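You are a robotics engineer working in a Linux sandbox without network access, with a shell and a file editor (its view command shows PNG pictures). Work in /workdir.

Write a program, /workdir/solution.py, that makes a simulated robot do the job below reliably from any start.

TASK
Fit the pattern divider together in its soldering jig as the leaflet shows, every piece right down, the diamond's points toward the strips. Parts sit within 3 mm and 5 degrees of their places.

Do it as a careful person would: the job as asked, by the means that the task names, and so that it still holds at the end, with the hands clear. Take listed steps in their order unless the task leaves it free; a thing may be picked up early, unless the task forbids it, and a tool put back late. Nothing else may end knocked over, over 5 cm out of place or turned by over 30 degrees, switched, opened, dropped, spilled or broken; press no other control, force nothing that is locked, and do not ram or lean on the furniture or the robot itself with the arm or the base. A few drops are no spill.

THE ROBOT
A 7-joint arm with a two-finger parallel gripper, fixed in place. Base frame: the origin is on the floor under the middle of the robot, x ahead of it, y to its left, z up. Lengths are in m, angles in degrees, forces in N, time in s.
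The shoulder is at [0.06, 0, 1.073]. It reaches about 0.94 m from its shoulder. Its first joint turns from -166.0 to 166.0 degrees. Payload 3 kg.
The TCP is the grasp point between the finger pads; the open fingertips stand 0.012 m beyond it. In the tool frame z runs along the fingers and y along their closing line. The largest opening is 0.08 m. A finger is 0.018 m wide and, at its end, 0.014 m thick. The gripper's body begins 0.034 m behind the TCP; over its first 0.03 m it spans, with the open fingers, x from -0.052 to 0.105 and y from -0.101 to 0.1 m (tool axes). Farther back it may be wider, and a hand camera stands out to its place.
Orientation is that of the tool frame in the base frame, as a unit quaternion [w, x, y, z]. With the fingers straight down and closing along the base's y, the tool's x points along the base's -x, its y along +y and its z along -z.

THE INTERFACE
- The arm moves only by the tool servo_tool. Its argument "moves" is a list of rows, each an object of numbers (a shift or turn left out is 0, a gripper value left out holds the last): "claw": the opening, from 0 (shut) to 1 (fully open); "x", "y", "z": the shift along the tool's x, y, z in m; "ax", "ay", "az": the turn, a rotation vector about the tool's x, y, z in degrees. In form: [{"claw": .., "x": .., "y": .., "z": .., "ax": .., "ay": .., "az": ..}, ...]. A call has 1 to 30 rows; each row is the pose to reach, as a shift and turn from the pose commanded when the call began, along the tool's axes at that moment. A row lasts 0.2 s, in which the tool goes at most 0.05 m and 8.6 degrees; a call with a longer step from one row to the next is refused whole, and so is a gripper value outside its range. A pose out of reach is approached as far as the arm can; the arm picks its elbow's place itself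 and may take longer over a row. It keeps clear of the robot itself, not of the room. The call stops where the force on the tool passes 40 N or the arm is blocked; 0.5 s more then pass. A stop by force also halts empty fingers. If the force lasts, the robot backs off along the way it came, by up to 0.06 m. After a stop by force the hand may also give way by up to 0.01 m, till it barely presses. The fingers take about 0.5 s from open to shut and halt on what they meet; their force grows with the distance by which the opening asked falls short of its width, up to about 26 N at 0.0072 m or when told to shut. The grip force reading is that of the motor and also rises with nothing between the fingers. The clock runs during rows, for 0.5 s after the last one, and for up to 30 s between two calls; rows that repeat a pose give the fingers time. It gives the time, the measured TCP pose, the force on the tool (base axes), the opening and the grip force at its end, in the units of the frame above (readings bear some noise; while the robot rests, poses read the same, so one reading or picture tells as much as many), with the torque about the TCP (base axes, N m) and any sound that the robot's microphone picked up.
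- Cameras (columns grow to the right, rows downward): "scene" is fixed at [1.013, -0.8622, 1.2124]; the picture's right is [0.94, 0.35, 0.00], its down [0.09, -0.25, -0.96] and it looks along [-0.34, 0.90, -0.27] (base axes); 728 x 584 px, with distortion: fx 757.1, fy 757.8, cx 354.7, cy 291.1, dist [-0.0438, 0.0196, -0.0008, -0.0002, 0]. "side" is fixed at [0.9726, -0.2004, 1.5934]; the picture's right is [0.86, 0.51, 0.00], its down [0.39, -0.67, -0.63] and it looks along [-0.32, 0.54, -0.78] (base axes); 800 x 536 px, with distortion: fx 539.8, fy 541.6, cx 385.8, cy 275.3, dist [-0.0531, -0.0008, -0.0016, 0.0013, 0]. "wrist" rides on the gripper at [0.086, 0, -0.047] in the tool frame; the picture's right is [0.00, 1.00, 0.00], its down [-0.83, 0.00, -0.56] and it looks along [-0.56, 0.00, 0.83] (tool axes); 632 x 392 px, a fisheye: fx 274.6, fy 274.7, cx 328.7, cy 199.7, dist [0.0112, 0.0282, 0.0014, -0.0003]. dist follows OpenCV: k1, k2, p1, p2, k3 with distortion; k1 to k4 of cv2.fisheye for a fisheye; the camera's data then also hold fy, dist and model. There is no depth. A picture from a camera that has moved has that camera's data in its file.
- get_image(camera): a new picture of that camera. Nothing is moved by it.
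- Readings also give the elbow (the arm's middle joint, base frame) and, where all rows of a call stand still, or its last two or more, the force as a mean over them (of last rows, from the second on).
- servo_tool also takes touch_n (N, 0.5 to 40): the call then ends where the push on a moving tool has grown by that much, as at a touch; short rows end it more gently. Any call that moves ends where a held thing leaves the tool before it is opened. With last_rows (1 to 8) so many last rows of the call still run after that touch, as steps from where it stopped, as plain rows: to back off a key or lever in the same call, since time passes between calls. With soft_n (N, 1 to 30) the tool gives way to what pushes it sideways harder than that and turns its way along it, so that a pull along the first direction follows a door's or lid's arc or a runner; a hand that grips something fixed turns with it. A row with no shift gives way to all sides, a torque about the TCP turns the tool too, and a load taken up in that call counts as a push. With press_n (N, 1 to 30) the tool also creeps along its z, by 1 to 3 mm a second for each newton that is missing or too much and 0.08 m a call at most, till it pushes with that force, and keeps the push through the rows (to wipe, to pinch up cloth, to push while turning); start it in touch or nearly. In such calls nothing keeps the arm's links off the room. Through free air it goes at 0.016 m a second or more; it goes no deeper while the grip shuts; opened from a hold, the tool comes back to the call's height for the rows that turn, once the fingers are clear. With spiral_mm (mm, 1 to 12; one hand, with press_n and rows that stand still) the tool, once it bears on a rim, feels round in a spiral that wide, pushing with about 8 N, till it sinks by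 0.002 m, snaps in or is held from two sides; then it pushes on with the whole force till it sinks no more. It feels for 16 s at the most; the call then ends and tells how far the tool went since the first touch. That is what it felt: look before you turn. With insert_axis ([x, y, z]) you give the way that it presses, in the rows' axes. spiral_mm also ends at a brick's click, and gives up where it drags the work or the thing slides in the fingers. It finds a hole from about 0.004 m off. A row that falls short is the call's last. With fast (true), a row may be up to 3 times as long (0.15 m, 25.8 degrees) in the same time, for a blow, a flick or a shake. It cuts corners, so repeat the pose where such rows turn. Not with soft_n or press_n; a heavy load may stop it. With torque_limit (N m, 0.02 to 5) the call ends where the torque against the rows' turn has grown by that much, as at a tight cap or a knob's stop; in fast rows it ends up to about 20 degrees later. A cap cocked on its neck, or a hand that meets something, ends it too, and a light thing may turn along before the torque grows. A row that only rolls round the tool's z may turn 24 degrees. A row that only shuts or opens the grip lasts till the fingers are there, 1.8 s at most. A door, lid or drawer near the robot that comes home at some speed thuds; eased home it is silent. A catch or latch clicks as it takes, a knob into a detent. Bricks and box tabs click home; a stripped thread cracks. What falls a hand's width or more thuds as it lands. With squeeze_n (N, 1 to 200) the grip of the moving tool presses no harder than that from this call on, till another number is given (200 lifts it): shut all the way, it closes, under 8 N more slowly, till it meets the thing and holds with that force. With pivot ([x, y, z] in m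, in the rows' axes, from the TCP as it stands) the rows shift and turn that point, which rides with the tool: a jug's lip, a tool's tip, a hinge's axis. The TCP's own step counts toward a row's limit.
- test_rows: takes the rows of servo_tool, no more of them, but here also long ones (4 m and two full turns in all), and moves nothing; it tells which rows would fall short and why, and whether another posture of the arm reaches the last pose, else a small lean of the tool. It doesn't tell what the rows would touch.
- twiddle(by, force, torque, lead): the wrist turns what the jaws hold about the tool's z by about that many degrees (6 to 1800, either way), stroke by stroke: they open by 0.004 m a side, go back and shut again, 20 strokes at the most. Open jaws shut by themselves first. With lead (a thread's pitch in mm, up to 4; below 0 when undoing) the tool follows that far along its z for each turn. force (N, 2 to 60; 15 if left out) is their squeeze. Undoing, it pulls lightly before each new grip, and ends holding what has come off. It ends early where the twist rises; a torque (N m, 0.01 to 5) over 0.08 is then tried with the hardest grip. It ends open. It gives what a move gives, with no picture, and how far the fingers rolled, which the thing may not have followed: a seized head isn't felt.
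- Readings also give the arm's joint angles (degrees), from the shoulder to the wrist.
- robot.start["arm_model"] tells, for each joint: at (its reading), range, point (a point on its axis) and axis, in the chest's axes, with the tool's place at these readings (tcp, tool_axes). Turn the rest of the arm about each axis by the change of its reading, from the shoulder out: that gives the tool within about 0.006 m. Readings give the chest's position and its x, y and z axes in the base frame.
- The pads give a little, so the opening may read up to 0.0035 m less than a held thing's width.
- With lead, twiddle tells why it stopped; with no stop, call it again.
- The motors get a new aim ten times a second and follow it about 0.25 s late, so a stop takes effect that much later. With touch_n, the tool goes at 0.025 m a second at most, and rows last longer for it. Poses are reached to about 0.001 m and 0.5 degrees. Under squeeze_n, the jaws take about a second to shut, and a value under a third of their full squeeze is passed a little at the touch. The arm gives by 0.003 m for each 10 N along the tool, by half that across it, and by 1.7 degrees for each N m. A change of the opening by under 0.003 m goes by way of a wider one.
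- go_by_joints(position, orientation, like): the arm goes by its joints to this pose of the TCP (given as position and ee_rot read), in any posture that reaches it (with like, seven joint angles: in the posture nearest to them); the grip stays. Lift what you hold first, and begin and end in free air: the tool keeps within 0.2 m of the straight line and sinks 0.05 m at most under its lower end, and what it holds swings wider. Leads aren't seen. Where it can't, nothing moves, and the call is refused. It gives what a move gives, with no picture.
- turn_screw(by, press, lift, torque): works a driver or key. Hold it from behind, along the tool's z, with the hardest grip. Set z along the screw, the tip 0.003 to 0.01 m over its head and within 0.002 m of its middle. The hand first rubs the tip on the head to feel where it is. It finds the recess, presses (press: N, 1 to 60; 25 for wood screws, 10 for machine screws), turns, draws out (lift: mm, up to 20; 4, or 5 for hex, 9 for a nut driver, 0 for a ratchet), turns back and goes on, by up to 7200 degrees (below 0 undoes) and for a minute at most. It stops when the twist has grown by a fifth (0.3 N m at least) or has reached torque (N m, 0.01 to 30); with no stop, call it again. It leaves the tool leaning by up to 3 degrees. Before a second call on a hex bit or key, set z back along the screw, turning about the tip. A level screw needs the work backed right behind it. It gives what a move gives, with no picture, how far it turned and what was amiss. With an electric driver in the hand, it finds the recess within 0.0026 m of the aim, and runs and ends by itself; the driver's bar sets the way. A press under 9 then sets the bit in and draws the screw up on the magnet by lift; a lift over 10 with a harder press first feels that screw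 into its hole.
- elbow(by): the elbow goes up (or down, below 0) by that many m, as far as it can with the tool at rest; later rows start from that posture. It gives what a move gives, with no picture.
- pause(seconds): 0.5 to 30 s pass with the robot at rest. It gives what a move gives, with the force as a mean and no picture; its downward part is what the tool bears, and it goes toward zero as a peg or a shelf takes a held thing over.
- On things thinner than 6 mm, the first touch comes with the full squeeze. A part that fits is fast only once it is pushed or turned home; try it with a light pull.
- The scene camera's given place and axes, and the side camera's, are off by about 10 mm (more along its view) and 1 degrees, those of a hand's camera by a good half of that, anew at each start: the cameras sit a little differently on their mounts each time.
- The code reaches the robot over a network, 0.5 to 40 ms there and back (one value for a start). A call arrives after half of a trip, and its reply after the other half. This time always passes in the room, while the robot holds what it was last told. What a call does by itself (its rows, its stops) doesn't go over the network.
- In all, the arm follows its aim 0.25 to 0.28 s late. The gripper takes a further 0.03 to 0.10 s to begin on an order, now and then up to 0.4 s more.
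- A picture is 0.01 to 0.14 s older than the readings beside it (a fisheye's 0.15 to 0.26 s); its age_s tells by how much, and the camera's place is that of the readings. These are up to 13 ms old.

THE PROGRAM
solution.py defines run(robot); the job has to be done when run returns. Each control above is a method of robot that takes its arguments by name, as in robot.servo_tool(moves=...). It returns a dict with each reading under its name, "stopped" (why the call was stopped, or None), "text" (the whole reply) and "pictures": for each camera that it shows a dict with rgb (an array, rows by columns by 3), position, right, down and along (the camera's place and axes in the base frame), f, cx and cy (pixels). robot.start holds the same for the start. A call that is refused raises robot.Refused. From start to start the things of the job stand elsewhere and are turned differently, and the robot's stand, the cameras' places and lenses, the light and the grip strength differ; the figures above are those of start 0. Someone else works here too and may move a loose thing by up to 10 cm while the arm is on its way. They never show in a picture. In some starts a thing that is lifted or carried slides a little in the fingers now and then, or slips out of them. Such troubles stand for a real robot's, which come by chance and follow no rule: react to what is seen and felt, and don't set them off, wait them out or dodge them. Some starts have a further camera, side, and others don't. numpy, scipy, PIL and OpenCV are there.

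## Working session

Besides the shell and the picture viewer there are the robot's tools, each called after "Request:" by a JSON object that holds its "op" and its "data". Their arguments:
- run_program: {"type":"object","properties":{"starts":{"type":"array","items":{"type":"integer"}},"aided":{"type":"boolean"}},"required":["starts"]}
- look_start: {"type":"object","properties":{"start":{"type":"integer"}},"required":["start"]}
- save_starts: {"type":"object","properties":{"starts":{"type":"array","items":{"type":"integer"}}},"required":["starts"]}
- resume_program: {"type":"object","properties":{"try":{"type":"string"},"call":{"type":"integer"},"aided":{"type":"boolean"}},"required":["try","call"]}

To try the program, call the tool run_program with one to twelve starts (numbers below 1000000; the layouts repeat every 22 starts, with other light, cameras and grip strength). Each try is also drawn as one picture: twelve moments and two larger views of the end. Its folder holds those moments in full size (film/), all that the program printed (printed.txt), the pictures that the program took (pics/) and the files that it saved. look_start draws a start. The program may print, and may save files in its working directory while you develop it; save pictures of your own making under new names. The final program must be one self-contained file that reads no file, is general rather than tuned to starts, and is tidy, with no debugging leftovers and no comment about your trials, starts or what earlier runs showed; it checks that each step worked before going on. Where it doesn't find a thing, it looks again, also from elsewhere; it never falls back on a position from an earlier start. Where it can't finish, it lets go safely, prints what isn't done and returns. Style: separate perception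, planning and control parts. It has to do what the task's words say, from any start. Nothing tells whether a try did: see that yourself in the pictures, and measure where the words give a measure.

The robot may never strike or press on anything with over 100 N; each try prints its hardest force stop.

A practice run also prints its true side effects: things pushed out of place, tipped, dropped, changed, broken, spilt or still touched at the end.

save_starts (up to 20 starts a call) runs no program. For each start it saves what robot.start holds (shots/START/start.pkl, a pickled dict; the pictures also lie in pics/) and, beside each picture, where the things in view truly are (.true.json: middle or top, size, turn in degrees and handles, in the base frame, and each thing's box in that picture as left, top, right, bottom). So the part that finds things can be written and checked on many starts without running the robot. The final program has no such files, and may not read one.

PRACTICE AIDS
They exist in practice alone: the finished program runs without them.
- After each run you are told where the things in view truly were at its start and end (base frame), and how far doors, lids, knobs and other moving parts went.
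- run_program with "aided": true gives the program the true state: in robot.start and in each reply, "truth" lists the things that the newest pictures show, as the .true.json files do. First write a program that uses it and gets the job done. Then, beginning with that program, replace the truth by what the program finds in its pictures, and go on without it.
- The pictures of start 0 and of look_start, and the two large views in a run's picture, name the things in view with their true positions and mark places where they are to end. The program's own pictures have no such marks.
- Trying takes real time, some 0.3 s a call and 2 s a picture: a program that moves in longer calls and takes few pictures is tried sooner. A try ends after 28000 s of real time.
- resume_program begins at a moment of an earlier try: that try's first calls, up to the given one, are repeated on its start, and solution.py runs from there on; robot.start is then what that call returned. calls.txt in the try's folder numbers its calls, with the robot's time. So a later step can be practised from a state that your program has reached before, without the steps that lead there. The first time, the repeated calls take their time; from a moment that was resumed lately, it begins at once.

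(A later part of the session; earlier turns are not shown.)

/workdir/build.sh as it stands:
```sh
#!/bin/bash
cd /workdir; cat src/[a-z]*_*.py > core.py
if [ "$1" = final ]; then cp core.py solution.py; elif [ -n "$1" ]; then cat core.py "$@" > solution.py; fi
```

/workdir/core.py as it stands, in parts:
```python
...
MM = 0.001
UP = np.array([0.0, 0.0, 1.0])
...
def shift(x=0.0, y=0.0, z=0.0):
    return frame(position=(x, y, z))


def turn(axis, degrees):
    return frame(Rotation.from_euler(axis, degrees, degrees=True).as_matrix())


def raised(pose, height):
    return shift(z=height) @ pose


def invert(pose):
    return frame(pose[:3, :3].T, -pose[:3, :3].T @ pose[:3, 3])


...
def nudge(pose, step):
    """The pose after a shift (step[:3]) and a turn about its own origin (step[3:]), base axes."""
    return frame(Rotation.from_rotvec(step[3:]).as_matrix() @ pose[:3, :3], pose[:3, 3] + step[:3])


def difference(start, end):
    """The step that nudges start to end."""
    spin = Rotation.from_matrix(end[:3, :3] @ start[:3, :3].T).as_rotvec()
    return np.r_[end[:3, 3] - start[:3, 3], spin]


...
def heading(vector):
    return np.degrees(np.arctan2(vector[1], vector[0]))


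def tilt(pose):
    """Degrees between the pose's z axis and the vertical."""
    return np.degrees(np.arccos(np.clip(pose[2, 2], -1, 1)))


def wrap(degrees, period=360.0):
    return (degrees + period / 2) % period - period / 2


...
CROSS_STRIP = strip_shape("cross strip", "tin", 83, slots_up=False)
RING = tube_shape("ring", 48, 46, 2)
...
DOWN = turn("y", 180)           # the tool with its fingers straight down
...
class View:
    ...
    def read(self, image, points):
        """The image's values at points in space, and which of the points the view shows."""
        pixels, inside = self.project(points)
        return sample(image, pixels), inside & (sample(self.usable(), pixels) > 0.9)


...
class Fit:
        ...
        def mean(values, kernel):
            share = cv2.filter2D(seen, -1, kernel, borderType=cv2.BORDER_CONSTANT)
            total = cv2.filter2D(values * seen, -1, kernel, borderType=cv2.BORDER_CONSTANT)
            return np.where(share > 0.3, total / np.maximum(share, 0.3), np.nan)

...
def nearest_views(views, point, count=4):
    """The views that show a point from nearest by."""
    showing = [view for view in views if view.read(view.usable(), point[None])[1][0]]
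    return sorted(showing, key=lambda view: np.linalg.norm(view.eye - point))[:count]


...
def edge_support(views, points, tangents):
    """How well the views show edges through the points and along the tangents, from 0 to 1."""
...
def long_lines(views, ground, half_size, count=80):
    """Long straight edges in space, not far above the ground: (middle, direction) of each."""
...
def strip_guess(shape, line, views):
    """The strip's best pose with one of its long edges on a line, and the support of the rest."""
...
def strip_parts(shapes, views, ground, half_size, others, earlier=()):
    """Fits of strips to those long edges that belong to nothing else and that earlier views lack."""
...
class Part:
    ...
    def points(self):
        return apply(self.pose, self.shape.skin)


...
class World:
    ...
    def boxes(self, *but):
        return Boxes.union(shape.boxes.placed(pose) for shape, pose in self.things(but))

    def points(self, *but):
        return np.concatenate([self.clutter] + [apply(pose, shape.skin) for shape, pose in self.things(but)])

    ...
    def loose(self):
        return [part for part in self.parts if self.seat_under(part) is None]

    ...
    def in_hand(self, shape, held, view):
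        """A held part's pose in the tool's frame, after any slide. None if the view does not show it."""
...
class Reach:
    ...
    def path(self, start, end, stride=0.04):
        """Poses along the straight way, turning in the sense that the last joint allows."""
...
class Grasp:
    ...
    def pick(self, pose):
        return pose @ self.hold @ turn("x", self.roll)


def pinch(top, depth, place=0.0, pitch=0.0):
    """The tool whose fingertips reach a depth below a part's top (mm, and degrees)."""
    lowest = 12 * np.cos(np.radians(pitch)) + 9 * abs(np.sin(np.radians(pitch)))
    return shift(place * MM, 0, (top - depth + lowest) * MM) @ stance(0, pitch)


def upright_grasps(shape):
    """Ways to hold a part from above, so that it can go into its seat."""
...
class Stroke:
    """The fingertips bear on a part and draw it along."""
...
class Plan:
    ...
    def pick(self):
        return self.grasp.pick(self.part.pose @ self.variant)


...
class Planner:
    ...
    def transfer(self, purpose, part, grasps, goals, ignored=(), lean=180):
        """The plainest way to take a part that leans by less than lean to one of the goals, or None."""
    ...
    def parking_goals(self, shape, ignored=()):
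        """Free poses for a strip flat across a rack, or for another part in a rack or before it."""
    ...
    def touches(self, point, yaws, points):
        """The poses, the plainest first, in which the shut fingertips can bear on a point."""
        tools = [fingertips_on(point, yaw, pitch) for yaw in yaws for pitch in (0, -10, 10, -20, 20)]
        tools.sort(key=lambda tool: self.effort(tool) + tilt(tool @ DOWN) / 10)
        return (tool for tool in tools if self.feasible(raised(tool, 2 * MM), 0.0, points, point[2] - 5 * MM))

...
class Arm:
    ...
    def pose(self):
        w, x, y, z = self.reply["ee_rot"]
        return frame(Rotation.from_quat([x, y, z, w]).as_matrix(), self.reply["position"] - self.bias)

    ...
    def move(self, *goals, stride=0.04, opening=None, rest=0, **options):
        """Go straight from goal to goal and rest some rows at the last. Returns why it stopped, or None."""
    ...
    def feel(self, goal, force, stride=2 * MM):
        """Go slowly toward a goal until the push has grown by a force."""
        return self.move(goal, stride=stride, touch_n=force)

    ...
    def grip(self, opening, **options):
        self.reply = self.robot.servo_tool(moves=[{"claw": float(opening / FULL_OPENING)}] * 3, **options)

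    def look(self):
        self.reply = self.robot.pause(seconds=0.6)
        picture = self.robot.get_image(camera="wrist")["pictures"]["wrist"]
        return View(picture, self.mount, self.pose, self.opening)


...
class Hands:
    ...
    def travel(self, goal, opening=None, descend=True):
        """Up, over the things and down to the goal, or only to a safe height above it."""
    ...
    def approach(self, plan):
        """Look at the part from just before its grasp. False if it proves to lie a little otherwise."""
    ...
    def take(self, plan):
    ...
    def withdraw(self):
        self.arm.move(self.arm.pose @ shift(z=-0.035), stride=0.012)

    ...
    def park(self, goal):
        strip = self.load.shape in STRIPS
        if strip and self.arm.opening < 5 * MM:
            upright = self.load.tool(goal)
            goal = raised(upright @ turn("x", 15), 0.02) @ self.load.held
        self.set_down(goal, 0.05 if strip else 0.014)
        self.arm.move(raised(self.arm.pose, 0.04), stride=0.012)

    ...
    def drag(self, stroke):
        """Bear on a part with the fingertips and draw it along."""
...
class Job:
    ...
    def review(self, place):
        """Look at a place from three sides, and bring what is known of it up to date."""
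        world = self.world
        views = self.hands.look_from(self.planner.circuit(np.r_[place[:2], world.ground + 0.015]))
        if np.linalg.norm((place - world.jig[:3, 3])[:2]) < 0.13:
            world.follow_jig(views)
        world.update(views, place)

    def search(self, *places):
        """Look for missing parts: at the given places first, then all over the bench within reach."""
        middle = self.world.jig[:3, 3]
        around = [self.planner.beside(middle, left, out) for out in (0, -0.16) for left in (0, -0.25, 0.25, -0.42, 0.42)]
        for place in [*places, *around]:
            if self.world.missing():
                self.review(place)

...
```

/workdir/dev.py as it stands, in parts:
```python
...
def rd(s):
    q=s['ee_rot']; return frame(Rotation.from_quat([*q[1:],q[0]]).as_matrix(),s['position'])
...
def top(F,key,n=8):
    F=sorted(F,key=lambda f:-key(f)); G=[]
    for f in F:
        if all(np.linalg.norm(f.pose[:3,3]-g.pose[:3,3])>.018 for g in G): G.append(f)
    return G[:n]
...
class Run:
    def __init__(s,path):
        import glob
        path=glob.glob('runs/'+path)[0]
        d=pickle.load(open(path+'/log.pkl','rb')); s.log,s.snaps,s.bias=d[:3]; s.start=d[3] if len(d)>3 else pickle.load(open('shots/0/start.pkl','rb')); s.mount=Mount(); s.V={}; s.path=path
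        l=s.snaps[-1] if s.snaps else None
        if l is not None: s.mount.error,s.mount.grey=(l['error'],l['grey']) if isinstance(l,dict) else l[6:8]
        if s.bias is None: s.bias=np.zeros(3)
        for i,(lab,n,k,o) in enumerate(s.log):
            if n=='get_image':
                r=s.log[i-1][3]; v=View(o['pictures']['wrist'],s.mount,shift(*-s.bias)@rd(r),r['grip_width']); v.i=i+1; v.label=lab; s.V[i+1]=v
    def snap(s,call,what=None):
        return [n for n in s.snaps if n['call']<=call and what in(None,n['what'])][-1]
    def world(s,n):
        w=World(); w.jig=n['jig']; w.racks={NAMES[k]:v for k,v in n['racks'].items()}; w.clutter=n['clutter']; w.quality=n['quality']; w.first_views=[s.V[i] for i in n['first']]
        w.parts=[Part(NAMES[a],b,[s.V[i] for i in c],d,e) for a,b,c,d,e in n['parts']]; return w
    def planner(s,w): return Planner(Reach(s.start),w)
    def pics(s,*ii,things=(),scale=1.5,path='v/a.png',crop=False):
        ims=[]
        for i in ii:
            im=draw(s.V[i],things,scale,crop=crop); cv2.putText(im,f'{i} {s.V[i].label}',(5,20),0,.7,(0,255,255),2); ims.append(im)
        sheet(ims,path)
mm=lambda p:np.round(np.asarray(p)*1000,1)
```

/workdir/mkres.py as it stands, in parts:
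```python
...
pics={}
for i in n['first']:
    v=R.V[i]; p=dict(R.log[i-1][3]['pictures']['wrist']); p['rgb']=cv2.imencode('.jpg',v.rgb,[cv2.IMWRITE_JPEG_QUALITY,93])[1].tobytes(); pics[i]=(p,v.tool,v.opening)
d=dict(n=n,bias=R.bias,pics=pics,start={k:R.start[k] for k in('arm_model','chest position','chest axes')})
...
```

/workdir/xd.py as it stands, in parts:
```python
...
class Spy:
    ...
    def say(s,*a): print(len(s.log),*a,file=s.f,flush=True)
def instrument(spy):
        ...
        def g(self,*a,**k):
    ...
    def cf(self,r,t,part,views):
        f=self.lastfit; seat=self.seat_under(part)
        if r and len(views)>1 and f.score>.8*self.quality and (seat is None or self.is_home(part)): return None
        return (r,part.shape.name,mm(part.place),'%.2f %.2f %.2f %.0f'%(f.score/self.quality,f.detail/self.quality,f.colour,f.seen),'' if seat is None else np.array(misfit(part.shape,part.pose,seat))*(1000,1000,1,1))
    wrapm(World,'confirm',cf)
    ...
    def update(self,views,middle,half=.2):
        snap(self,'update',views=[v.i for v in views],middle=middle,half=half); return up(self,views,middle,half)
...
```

View /workdir/runs/014_start1/film.png

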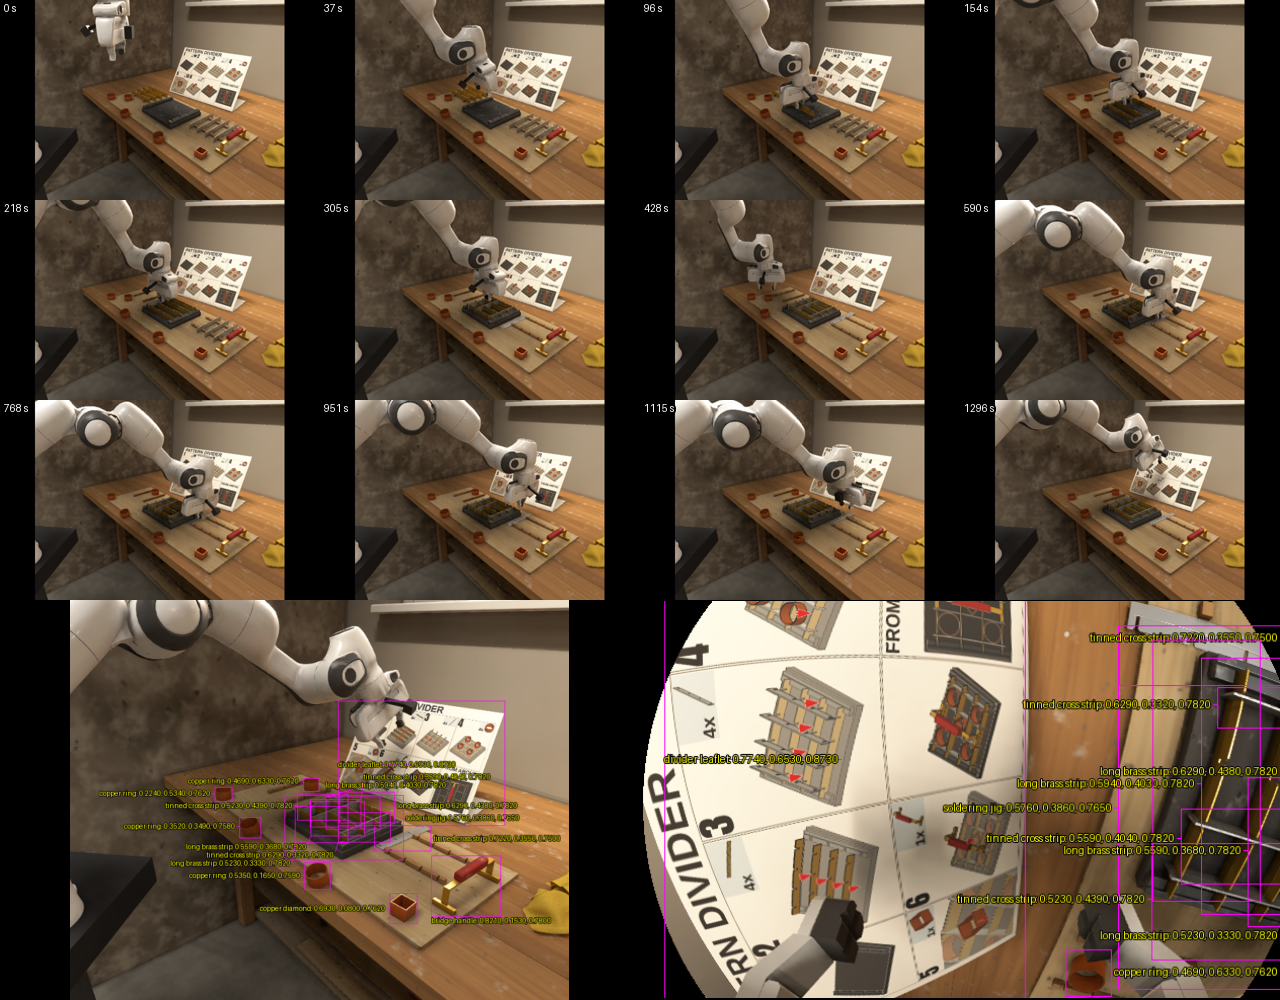

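```bash
cd /workdir && cat > t26.py <<'EOF'
from dev import *
import sys
R=Run(sys.argv[1])
for a in sys.argv[2:]:
    a,b=map(int,a.split('-'))
    for i in range(a,b+1):
        lab,n,k,o=R.log[i-1]
        if n=='get_image': print(i,lab,n); continue
        P=shift(*-R.bias)@rd(o)
        print(i,lab,n,{x:y for x,y in k.items() if x!='moves'},len(k.get('moves',[])),'t%.1f'%o['time_s'],mm(P[:3,3]),'lean %.0f'%tilt(P@DOWN),'w',mm(o['grip_width']),'g',o['gripper_force'],o['ft_force'],o['moment'],o['stopped'],o.get('sound',''))
    print()
EOF
python3 t26.py 014_start1 90-96 198-202 217-223 330-336; grep -n -E "erect|take w 25" runs/013_start8/log.txt
```

```text
90 take servo_tool {} 3 t463.4 [749.5 385.4 785.1] lean 12 w 41.9 g 0.2 [0.2, 0.3, 0.6] [0.01, 0.01, 0.0] None 
91 take servo_tool {'touch_n': 5} 5 t465.0 [753.6 388.4 771. ] lean 12 w 41.9 g 0.1 [0.1, 0.9, -0.7] [-0.06, 0.01, 0.0] None 
92 take servo_tool {'touch_n': 3} 6 t467.0 [755.1 389.2 763.2] lean 12 w 41.9 g 0.0 [0.3, 1.0, 0.3] [0.01, 0.02, 0.0] stopped in row 6: the force on the tool changed by as much as was asked; the commanded pose now lies on the row's line, as far along as the tool got 
93 take servo_tool {'press_n': 2} 3 t468.8 [755.  389.3 763.1] lean 12 w 25.1 g 24.2 [-0.5, -0.4, 2.7] [-0.02, 0.0, 0.0] None 
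94 set_down servo_tool {} 6 t470.3 [754.4 388.6 796.4] lean 12 w 0.1 g 16.4 [0.2, -0.4, 0.8] [0.0, 0.0, -0.01] stopped in row 5: the held thing left the tool; the commanded pose is now the measured one 
95 set_down servo_tool {} 3 t471.5 [754.6 388.8 796.7] lean 12 w 0.1 g 17.3 [0.1, -0.6, 0.1] [0.03, 0.04, -0.03] None 
96 look_from servo_tool {} 1 t472.3 [754.5 388.7 803.2] lean 12 w 0.1 g 17.0 [-0.2, 0.6, -0.1] [0.01, 0.0, -0.01] None 

198 take servo_tool {} 3 t659.2 [742.4 380.9 784.7] lean 12 w 42.0 g 0.0 [-0.3, 0.1, -0.2] [0.0, 0.0, -0.01] None 
199 take servo_tool {'touch_n': 5} 5 t660.8 [744.5 382.8 769.9] lean 12 w 42.0 g 0.0 [-0.5, 0.5, 0.1] [0.0, 0.01, -0.02] None 
200 take servo_tool {'touch_n': 3} 5 t662.4 [746.4 385.  764.3] lean 12 w 42.0 g 0.1 [-0.8, -0.2, 1.3] [0.0, 0.03, 0.03] stopped in row 5: the force on the tool changed by as much as was asked; the commanded pose now lies on the row's line, as far along as the tool got 
201 take servo_tool {'press_n': 2} 3 t663.7 [747. 385. 765.] lean 12 w 0.0 g 14.8 [0.1, -0.5, 2.0] [-0.02, 0.03, 0.0] None 
202 look_from servo_tool {} 2 t664.8 [745.7 385.1 806.6] lean 12 w 0.0 g 15.1 [0.1, 0.2, -0.1] [0.0, 0.02, 0.0] None 

217 take servo_tool {} 3 t692.2 [746.2 377.5 784.6] lean 12 w 42.1 g 0.1 [-0.2, 0.6, -0.4] [0.01, -0.01, 0.01] None 
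218 take servo_tool {'touch_n': 5} 5 t693.7 [748.7 381.7 767.6] lean 12 w 42.1 g 0.0 [-0.3, 0.1, 0.8] [0.03, -0.03, 0.0] None 
219 take servo_tool {'touch_n': 3} 4 t695.3 [751.  381.5 763.1] lean 12 w 42.1 g 0.1 [-0.6, 1.2, 0.8] [0.04, 0.06, -0.02] stopped in row 4: the force on the tool changed by as much as was asked; the commanded pose now lies on the row's line, as far along as the tool got 
220 take servo_tool {'press_n': 2} 3 t696.9 [750.9 382.6 763.2] lean 12 w 25.0 g 24.0 [0.5, 0.8, 2.2] [-0.01, 0.03, 0.02] None 
221 set_down servo_tool {} 6 t698.3 [749.9 383.  795.1] lean 12 w 0.0 g 18.2 [-0.5, -1.1, 1.1] [0.05, 0.01, -0.02] stopped in row 5: the held thing left the tool; the commanded pose is now the measured one 
222 set_down servo_tool {} 3 t699.5 [749.8 382.7 794.5] lean 12 w 0.0 g 19.2 [-0.5, 0.2, -0.1] [-0.01, -0.01, -0.02] None 
223 look_from servo_tool {} 1 t700.4 [749.4 382.7 802.8] lean 12 w 0.0 g 18.5 [0.3, -0.2, 0.3] [0.01, -0.04, 0.02] None 

330 take servo_tool {} 3 t893.0 [749.5 380.9 785.6] lean 24 w 42.0 g 0.0 [-0.8, -0.6, -0.3] [-0.02, -0.02, -0.02] None 
331 take servo_tool {'touch_n': 5} 5 t894.5 [755.6 387.5 767.8] lean 24 w 42.0 g 0.0 [0.0, -1.6, -0.4] [0.01, -0.06, 0.0] None 
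332 take servo_tool {'touch_n': 3} 4 t896.1 [758.1 388.6 764.5] lean 24 w 42.0 g 0.1 [-0.4, -0.1, -0.1] [-0.01, -0.02, -0.01] stopped in row 4: the force on the tool changed by as much as was asked; the commanded pose now lies on the row's line, as far along as the tool got 
333 take servo_tool {'press_n': 2} 3 t897.9 [757.7 388.9 764.3] lean 24 w 25.3 g 24.0 [-0.1, 0.4, 2.4] [0.05, 0.04, -0.04] None 
334 set_down servo_tool {} 6 t899.8 [760.5 390.  824.3] lean 24 w 0.0 g 18.0 [0.0, 0.5, 1.5] [-0.04, 0.03, -0.03] stopped in row 6: the held thing left the tool; the commanded pose is now the measured one 
335 set_down servo_tool {} 3 t901.0 [760.2 389.9 823.1] lean 24 w 0.0 g 17.5 [0.8, -0.9, 0.1] [0.02, 0.02, 0.0] None 
336 look_from servo_tool {} 1 t901.8 [760.1 389.9 828.3] lean 24 w 0.0 g 17.0 [-0.3, 0.0, -0.1] [-0.04, 0.03, 0.06] None 

38:150 next_plan erect long strip [569.3 397.9 777.2] tilt 89 cost 25.8 hold [-34.   9.   0.] lean 90 roll 0 j7 -14 6.5s
43:162 next_plan erect long strip [569.4 397.8 777.4] tilt 89 cost 25.8 hold [-34.   9.   0.] lean 90 roll 0 j7 -14 6.7s
48:174 next_plan erect long strip [569.3 397.9 777.7] tilt 89 cost 25.8 hold [-34.   9.   0.] lean 90 roll 0 j7 -14 8.5s
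53:186 next_plan erect long strip [569.3 398.  777.1] tilt 89 cost 31.4 hold [ 34.  -11.4   0. ] lean 90 roll 0 j7 -195 17.4s
55:194 take w 25.3
57:202 feel erect 3 T [-0.   0.1  3.6] [-0.2  0.2  0.8] [ 1. -2.  4.]
```

```bash
cd /workdir && grep -n "" runs/014_start1/calls.txt | sed -n '189,194p;218,222p' | cut -c1-100; cat > xe.py <<'EOF'

def _assemble(self):
    w,H,P,arm=self.world,self.hands,self.planner,self.arm; say=self.robot.say
    def strip():
        l=[p for p in w.loose() if p.shape is CROSS_STRIP]
        if not l: self.review(last[0]); l=[p for p in w.loose() if p.shape is CROSS_STRIP]
        last[0]=l[0].place.copy(); return l[0]
    last=[None]; s=strip()
    ring=min(w.parts,key=lambda p:np.linalg.norm(p.place-(.535,.165,.76)))
    goals=[g for g in P.parking_goals(RING,[ring]) if g[1,3]>.5]
    plan=P.transfer('park',ring,upright_grasps(RING),goals,lean=45); H.approach(plan); H.take(plan); H.park(plan.goal); self.search(plan.goal[:3,3])
    tool=next(P.touches(s.place+MM*UP,heading(s.pose[:3,0])+np.arange(0,360,90),w.points(s)))
    H.drag(Stroke(s,tool,shift(-.05,-.05)@tool)); w.parts.remove(s); last[0]=s.place-(.05,.05,0)
    for place,pitch,sq in ((0,0,200),(0,12,200),(0,0,8),(0,12,8),(12,0,200),(36,0,200),(36,0,8),(36,12,8),(0,24,8),(0,24,200)):
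        s=strip(); a=s.pose[:3,0]; yaw=heading(a if a[0]>0 else -a)
        base=shift(*s.place)@turn('z',yaw); pick=base@pinch(1,2,-place,pitch)
        H.travel(pick@shift(z=-.03),.042); arm.feel(pick@shift(z=-6*MM),5,stride=4*MM); arm.feel(pick@shift(z=2*MM),3)
        z0=arm.place[2]-pick[2,3]
        arm.grip(0,press_n=2,squeeze_n=sq); arm.grip(0); z1=arm.place[2]-pick[2,3]; w0=arm.opening; at=arm.pose
        r=arm.move(raised(at,.05),stride=.012,rest=1); res=[r and r[:40],round(arm.opening*1000,1)]
        if arm.opening>.01:
            v=arm.look(); held=invert(pick)@s.pose; h=w.in_hand(CROSS_STRIP,held,v); res.append(None if h is None else difference(held,h)*np.repeat((1000,57.3),3))
            r=arm.move(nudge(raised(at,.09),np.r_[-.05,.08,0,0,0,.6]),raised(at,.05),rest=1); res+=[r and r[:40],round(arm.opening*1000,1)]
            arm.feel(raised(at,-.002),3,stride=4*MM)
        say('TEST',place,pitch,sq,'z %.1f %.1f w %.1f'%(z0*1000,z1*1000,w0*1000),res)
        arm.grip(.042,squeeze_n=200); H.withdraw(); w.parts.remove(s)
Job.assemble=_assemble
EOF
python3 mkres.py 014_start1 29 plan
```

```text
189:189 302.2 s servo_tool
190:190 303.6 s servo_tool
191:191 304.7 s servo_tool
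192:192 305.8 s pause
193:193 306.9 s pause
194:194 306.9 s get_image
218:218 348.4 s servo_tool
219:219 349.5 s pause
220:220 349.5 s get_image
221:221 357.0 s servo_tool
222:222 357.8 s servo_toolTraceback (most recent call last):
  File "/workdir/mkres.py", line 7, in <module>
    v=R.V[i]; p=dict(R.log[i-1][3]['pictures']['wrist']); p['rgb']=cv2.imencode('.jpg',v.rgb,[cv2.IMWRITE_JPEG_QUALITY,93])[1].tobytes(); pics[i]=(p,v.tool,v.opening)
      ~~~^^^
KeyError: -3
```

```bash
cd /workdir && python3 - <<'EOF'
s=open('dev.py').read()
s=s.replace("""v.label=lab; s.V[i+1]=v
""","""v.label=lab; s.V[i+1]=v
        s.base=s
        if isinstance(l,dict) and l['first'] and l['first'][0]<0:
            for q in sorted(glob.glob('runs/*_'+path.split('_')[-1]))[::-1]:
                if q<path and os.path.exists(q+'/log.txt') and not open(q+'/log.txt').readline().startswith('3 survey'):
                    s.base=Run(q[5:]); s.V.update({-i:v for i,v in s.base.V.items()}); s.start=s.base.start; break
""")
open('dev.py','w').write(s)
s=open('mkres.py').read()
s=s.replace("for i in n['first']:\n    v=R.V[i]; p=dict(R.log[i-1][3]","for i in map(abs,n['first']):\n    v=R.base.V[i]; p=dict(R.base.log[i-1][3]")
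open('mkres.py','w').write(s)
EOF
python3 mkres.py 014_start1 29 plan && ./build.sh xd.py xr.py xe.py && python3 -c "import solution"
```

```text
snapshot at 29 plan [('handle', [820.1, 155.9, 779.8]), ('ring', [535.8, 166.1, 759.0]), ('diamond', [692.8, 82.5, 761.8]), ('ring', [353.1, 349.1, 758.7]), ('ring', [324.1, 532.0, 761.8]), ('ring', [221.9, 535.3, 761.2]), ('long strip', [521.5, 334.5, 782.0]), ('long strip', [627.2, 440.7, 782.0]), ('long strip', [556.8, 369.8, 781.9]), ('long strip', [591.9, 405.3, 782.0]), ('cross strip', [520.9, 440.5, 782.0]), ('cross strip', [627.3, 334.8, 782.0]), ('cross strip', [556.5, 405.9, 782.0]), ('cross strip', [617.1, 250.3, 750.5])] 771024
```

Request:
{"op": "resume_program", "data": {"try": "014_start1", "call": 220}}

```text
start 1: the program ran to its end; ended at 757 s after 248 calls; force stops 1, the hardest at 40 N; side effects: none; picture: runs/015_start1/film.png
truly, at the start (base frame, m): soldering jig middle [0.573, 0.389, 0.765], turned -45.0 degrees; long brass strip middle [0.477, 0.647, 0.762], turned -45.0 degrees; tinned cross strip middle [0.718, 0.315, 0.762], turned 45.0 degrees; copper ring middle [0.221, 0.536, 0.762], turned 180.0 degrees; long brass strip middle [0.448, 0.617, 0.762], turned -45.0 degrees; tinned cross strip middle [0.747, 0.285, 0.762], turned 45.0 degrees; copper ring middle [0.322, 0.533, 0.762], turned 128.0 degrees; long brass strip middle [0.418, 0.588, 0.762], turned -45.0 degrees; tinned cross strip middle [0.777, 0.255, 0.762], turned 45.0 degrees; copper ring middle [0.351, 0.35, 0.759], turned 47.0 degrees; long brass strip middle [0.388, 0.558, 0.762], turned -45.0 degrees; tinned cross strip middle [0.807, 0.226, 0.762], turned 45.0 degrees; copper ring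 middle [0.535, 0.167, 0.759], turned 107.0 degrees; copper diamond middle [0.692, 0.083, 0.762], turned 140.0 degrees; bridge handle middle [0.819, 0.157, 0.78], turned -45.0 degrees
truly, at the end (base frame, m): soldering jig middle [0.573, 0.389, 0.765], turned -45.0 degrees; long brass strip middle [0.591, 0.406, 0.782], turned -45.0 degrees; tinned cross strip middle [0.52, 0.442, 0.782], turned 45.0 degrees; copper ring middle [0.221, 0.536, 0.762], turned -180.0 degrees; long brass strip middle [0.556, 0.371, 0.782], turned -45.0 degrees; tinned cross strip middle [0.626, 0.336, 0.782], turned 45.0 degrees; copper ring middle [0.323, 0.533, 0.762], turned 128.0 degrees; long brass strip middle [0.52, 0.335, 0.782], turned -45.0 degrees; tinned cross strip middle [0.564, 0.203, 0.75], turned 31.0 degrees; copper ring middle [0.351, 0.35, 0.759], turned 47.0 degrees; long brass strip middle [0.626, 0.442, 0.782], turned -45.0 degrees; tinned cross strip middle [0.556, 0.407, 0.782], turned 45.0 degrees; copper ring middle [0.401, 0.569, 0.762], turned 134.0 degrees; copper diamond middle [0.692, 0.083, 0.762], turned 140.0 degrees; bridge handle middle [0.819, 0.157, 0.78], turned -45.0 degrees; divider board middle [0.566, 0.382, 0.75], turned -45.0 degrees
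The divider is fitted together.
```

```bash
cd /workdir && cat runs/015_start1/log.txt | cut -c1-250
```

```text
3 survey q 0.70 jig [574.2 387.7 749. ] 134.9 bias [-1.3  0.9  0. ] mount [ 2.  -0.2  7.8 -0.2 -0.1  0.7] clutter 26 814.0 0s
6 confirm True ring [535.9 166.1 758.5] 1.24 1.24 0.88 583 
10 take w 45.4
14 feel set_down 3 T [ 0.3 -0.4  7.9] [-0.2 -0.1  0.6] [ 2. -1.  1.]
25 adopt ring [402.3 568.  762.1] tilt 0 1.05 1.06 0.61
25 update [402.  568.7 762. ] missing [] 0.6s
28 feel drag 3 T [-0.3  0.6 11.8] [-0.9  0.   1.3] [ 6. -5.  0.]
40 adopt cross strip [571.3 202.4 750.3] tilt 88 1.16 1.15 1.00
40 update [567.1 200.3 750.5] missing [] 2.3s
48 in_hand [-0.3  0.1  0.   0.   0.2 -0.1]
50 TEST 0 0 200 z 0.2 0.2 w 25.1 [None, 25.1, array([-0.3,  0.1,  0. ,  0. ,  0.2, -0.1]), None, 25.1]
61 adopt cross strip [572.3 203.1 750.1] tilt 91 1.10 1.14 1.00
61 update [571.3 202.4 750.3] missing [] 2.8s
69 in_hand [ 0.2  0.2  0.6 -0.  -0.   0.1]
71 TEST 0 12 200 z 0.0 0.2 w 25.1 [None, 25.1, array([ 0.2,  0.2,  0.6, -0. , -0. ,  0.1]), None, 25.1]
83 adopt cross strip [571.2 203.7 750.6] tilt 89 1.09 1.11 1.00
83 update [572.3 203.1 750.1] missing [] 2.5s
91 in_hand [ 0.3  0.1  0.1  0.  -0.1  0. ]
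93 TEST 0 0 8 z -0.0 -0.2 w 25.8 [None, 25.8, array([ 0.3,  0.1,  0.1,  0. , -0.1,  0. ]), None, 25.8]
104 adopt cross strip [571.2 204.8 749.9] tilt 91 1.11 1.14 1.00
104 update [571.2 203.7 750.6] missing [] 2.3s
112 in_hand [-0.5  0.   0.2 -0.1 -0.   0.2]
114 TEST 0 12 8 z 0.6 0.4 w 25.5 [None, 25.5, array([-0.5,  0. ,  0.2, -0.1, -0. ,  0.2]), None, 25.5]
126 adopt cross strip [570.4 204.3 750.3] tilt 91 1.12 1.16 1.00
126 update [571.2 204.8 749.9] missing [] 2.3s
134 in_hand [ 0.1  0.5  0.5 -0.1 -0.  -0.1]
136 TEST 12 0 200 z 0.3 -0.0 w 25.7 [None, 25.7, array([ 0.1,  0.5,  0.5, -0.1, -0. , -0.1]), None, 25.7]
147 adopt cross strip [571.4 203.3 750.4] tilt 89 1.15 1.14 0.99
147 update [570.4 204.3 750.3] missing [] 2.5s
155 in_hand None
157 TEST 36 0 200 z 0.3 0.1 w 25.3 [None, 25.3, None, 'stopped in row 3: the held thing left th', 0.0]
168 adopt cross strip [560.8 207.4 750.1] tilt 90 1.09 1.12 1.00
168 update [571.4 203.3 750.4] missing [] 2.4s
176 in_hand [-0.9  0.2  0.3 -0.1  0.3 -0.1]
178 TEST 36 0 8 z 0.4 0.4 w 25.6 [None, 25.6, array([-0.9,  0.2,  0.3, -0.1,  0.3, -0.1]), None, 25.6]
189 adopt cross strip [561.  203.  750.3] tilt 90 1.12 1.14 1.00
189 update [560.8 207.4 750.1] missing [] 2.1s
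197 in_hand [-1.9 -0.4 15.1  0.1 -0.1 -0.3]
199 TEST 36 12 8 z -0.2 -0.2 w 25.6 ['stopped in row 4: the held thing left th', 15.2, array([-1.9, -0.4, 15.1,  0.1, -0.1, -0.3]), None, 0.3]
210 adopt cross strip [561.4 201.9 750.1] tilt 90 1.10 1.13 1.00
210 update [561.  203.  750.3] missing [] 2.5s
219 in_hand [-0.8 -0.1 -0.   0.  -0.  -0.1]
221 TEST 0 24 8 z 0.4 0.3 w 25.6 [None, 25.6, array([-0.8, -0.1, -0. ,  0. , -0. , -0.1]), None, 25.6]
233 adopt cross strip [564.2 202.8 750.3] tilt 90 1.09 1.13 1.00
233 update [561.4 201.9 750.1] missing [] 2.8s
242 in_hand [ 0.2 -0.   0.5 -0.1 -0.1  0.1]
244 TEST 0 24 200 z 0.0 0.0 w 25.3 [None, 25.3, array([ 0.2, -0. ,  0.5, -0.1, -0.1,  0.1]), None, 25.3]
```

```bash
cd /workdir && python3 t26.py 015_start1 1-248 | grep -E "passed|40 N|blocked" | cut -c1-260; cat > t27.py <<'EOF'
from dev import *
R=Run('014_start1')
for call,true in((173,(720.8,359.2,750.2)),(477,(722,355,750)),(500,(722,355,750)),(542,(722,355,750))):
    n=R.snap(call,'update'); w=R.world(n); V=[R.V[i] for i in n['views']]; g=np.r_[n['middle'][:2],w.ground]; true=np.array(true)*MM
    views=nearest_views(V,g,5); earlier=nearest_views(w.first_views,g,5)
    L=long_lines(views,g,.2); print(call,len(L),len(views),len(earlier))
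    for k,(m,way) in enumerate(L):
        d=np.linalg.norm(np.cross(true-m,way))
        if d<.018 and abs(wrap(heading(way)-44,180))<8:
            pts=m+np.outer(np.linspace(-.07,.07,29),way); s,p=strip_guess(CROSS_STRIP,(m,way),views)
            print('  ',k,mm(m),'d',mm(d),'old %.2f new %.2f'%(edge_support(earlier,pts,way).mean(),edge_support(views,pts,way).mean()),'sup %.2f'%s,mm(p[:3,3]),round(tilt(p)))
    for f in top(strip_parts([CROSS_STRIP],V,g,.2,w.boxes(),w.first_views),lambda f:f.merit,4): print('   fit',mm(f.pose[:3,3]),round(tilt(f.pose)),'%.2f %.2f %.2f'%(f.score/w.quality,f.detail/w.quality,f.colour))
R.pics(167,170,173,471,474,477,scale=1)
EOF
python3 t27.py; python3 -c "
from dev import *
R=Run('014_start1'); print([i for i in R.V if 160<i<180 or 465<i<480])"
```

```text
43  servo_tool {'touch_n': 3} 4 t418.9 [570.7 203.  761.5] lean 0 w 42.1 g 0.1 [-0.5, 0.2, -0.3] [-0.05, -0.03, 0.0] stopped in row 4: the force on the tool passed its limit at 40 N (the readings are from after the stop); the commanded pose is now the measured
173 80 3 5
   12 [644.  302.6 752.5] d 13.7 old 0.68 new 0.90 sup 0.40 [648.1 315.7 741.3] 150
   14 [644.7 305.1 750.1] d 15.3 old 0.83 new 0.90 sup 0.45 [642.2 311.8 738.8] 150
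   48 [661.2 315.2 762. ] d 16.2 old 0.57 new 0.79 sup 0.27 [659.2 325.5 771.7] 42
   49 [689.8 346.5 749.7] d 12.3 old 0.48 new 0.80 sup 0.34 [720.4 357.8 751.3] 90
   61 [649.9 308.3 756.3] d 15.7 old 0.52 new 0.73 sup 0.33 [658.  325.1 768.4] 30
   fit [655.2 337.3 737.6] 2 1.41 1.41 0.50
   fit [638.3 331.3 784.6] 47 1.02 0.73 0.85
   fit [645.  461.3 756.3] 16 0.86 0.80 0.99
   fit [647.  313.3 741. ] 20 0.97 0.56 0.97
477 80 3 5
   31 [639.8 293.1 753.7] d 13.9 old 0.31 new 0.86 sup 0.51 [642.1 299.2 766.5] 12
   57 [645.2 297.1 753.3] d 12.1 old 0.22 new 0.81 sup 0.54 [664.1 319.3 764.6] 12
   58 [656.7 310.  754.4] d 11.2 old 0.29 new 0.80 sup 0.44 [663.1 319.5 766.5] 12
   62 [637.1 290.6 755.9] d 15.6 old 0.34 new 0.80 sup 0.36 [653.2 310.7 768.4] 12
   fit [640.5 451.2 789.2] 23 0.80 0.78 0.90
   fit [635.1 321.4 785.8] 118 0.97 0.58 0.84
   fit [658.1 426.2 800.4] 24 0.78 0.64 0.81
   fit [662.9 319.2 767. ] 12 0.84 0.59 0.98
500 80 3 5
   fit [524.3 437.8 781.8] 0 1.29 1.07 0.92
   fit [616.6 635.6 760.6] 36 0.97 0.83 0.83
   fit [812.  503.4 743.6] 49 0.98 0.82 0.63
   fit [640.9 654.9 725.3] 45 0.96 0.79 0.79
542 80 3 3
   fit [526.3 464.3 735.5] 172 1.18 1.06 0.62
   fit [489.3 419.5 727.9] 179 1.14 1.30 0.46
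   fit [629.2 629.3 761.7] 26 0.92 0.91 0.75
   fit [781.2 530.  738.4] 28 0.88 0.84 0.62
[167, 170, 173, 176, 179, 471, 474, 477]
```

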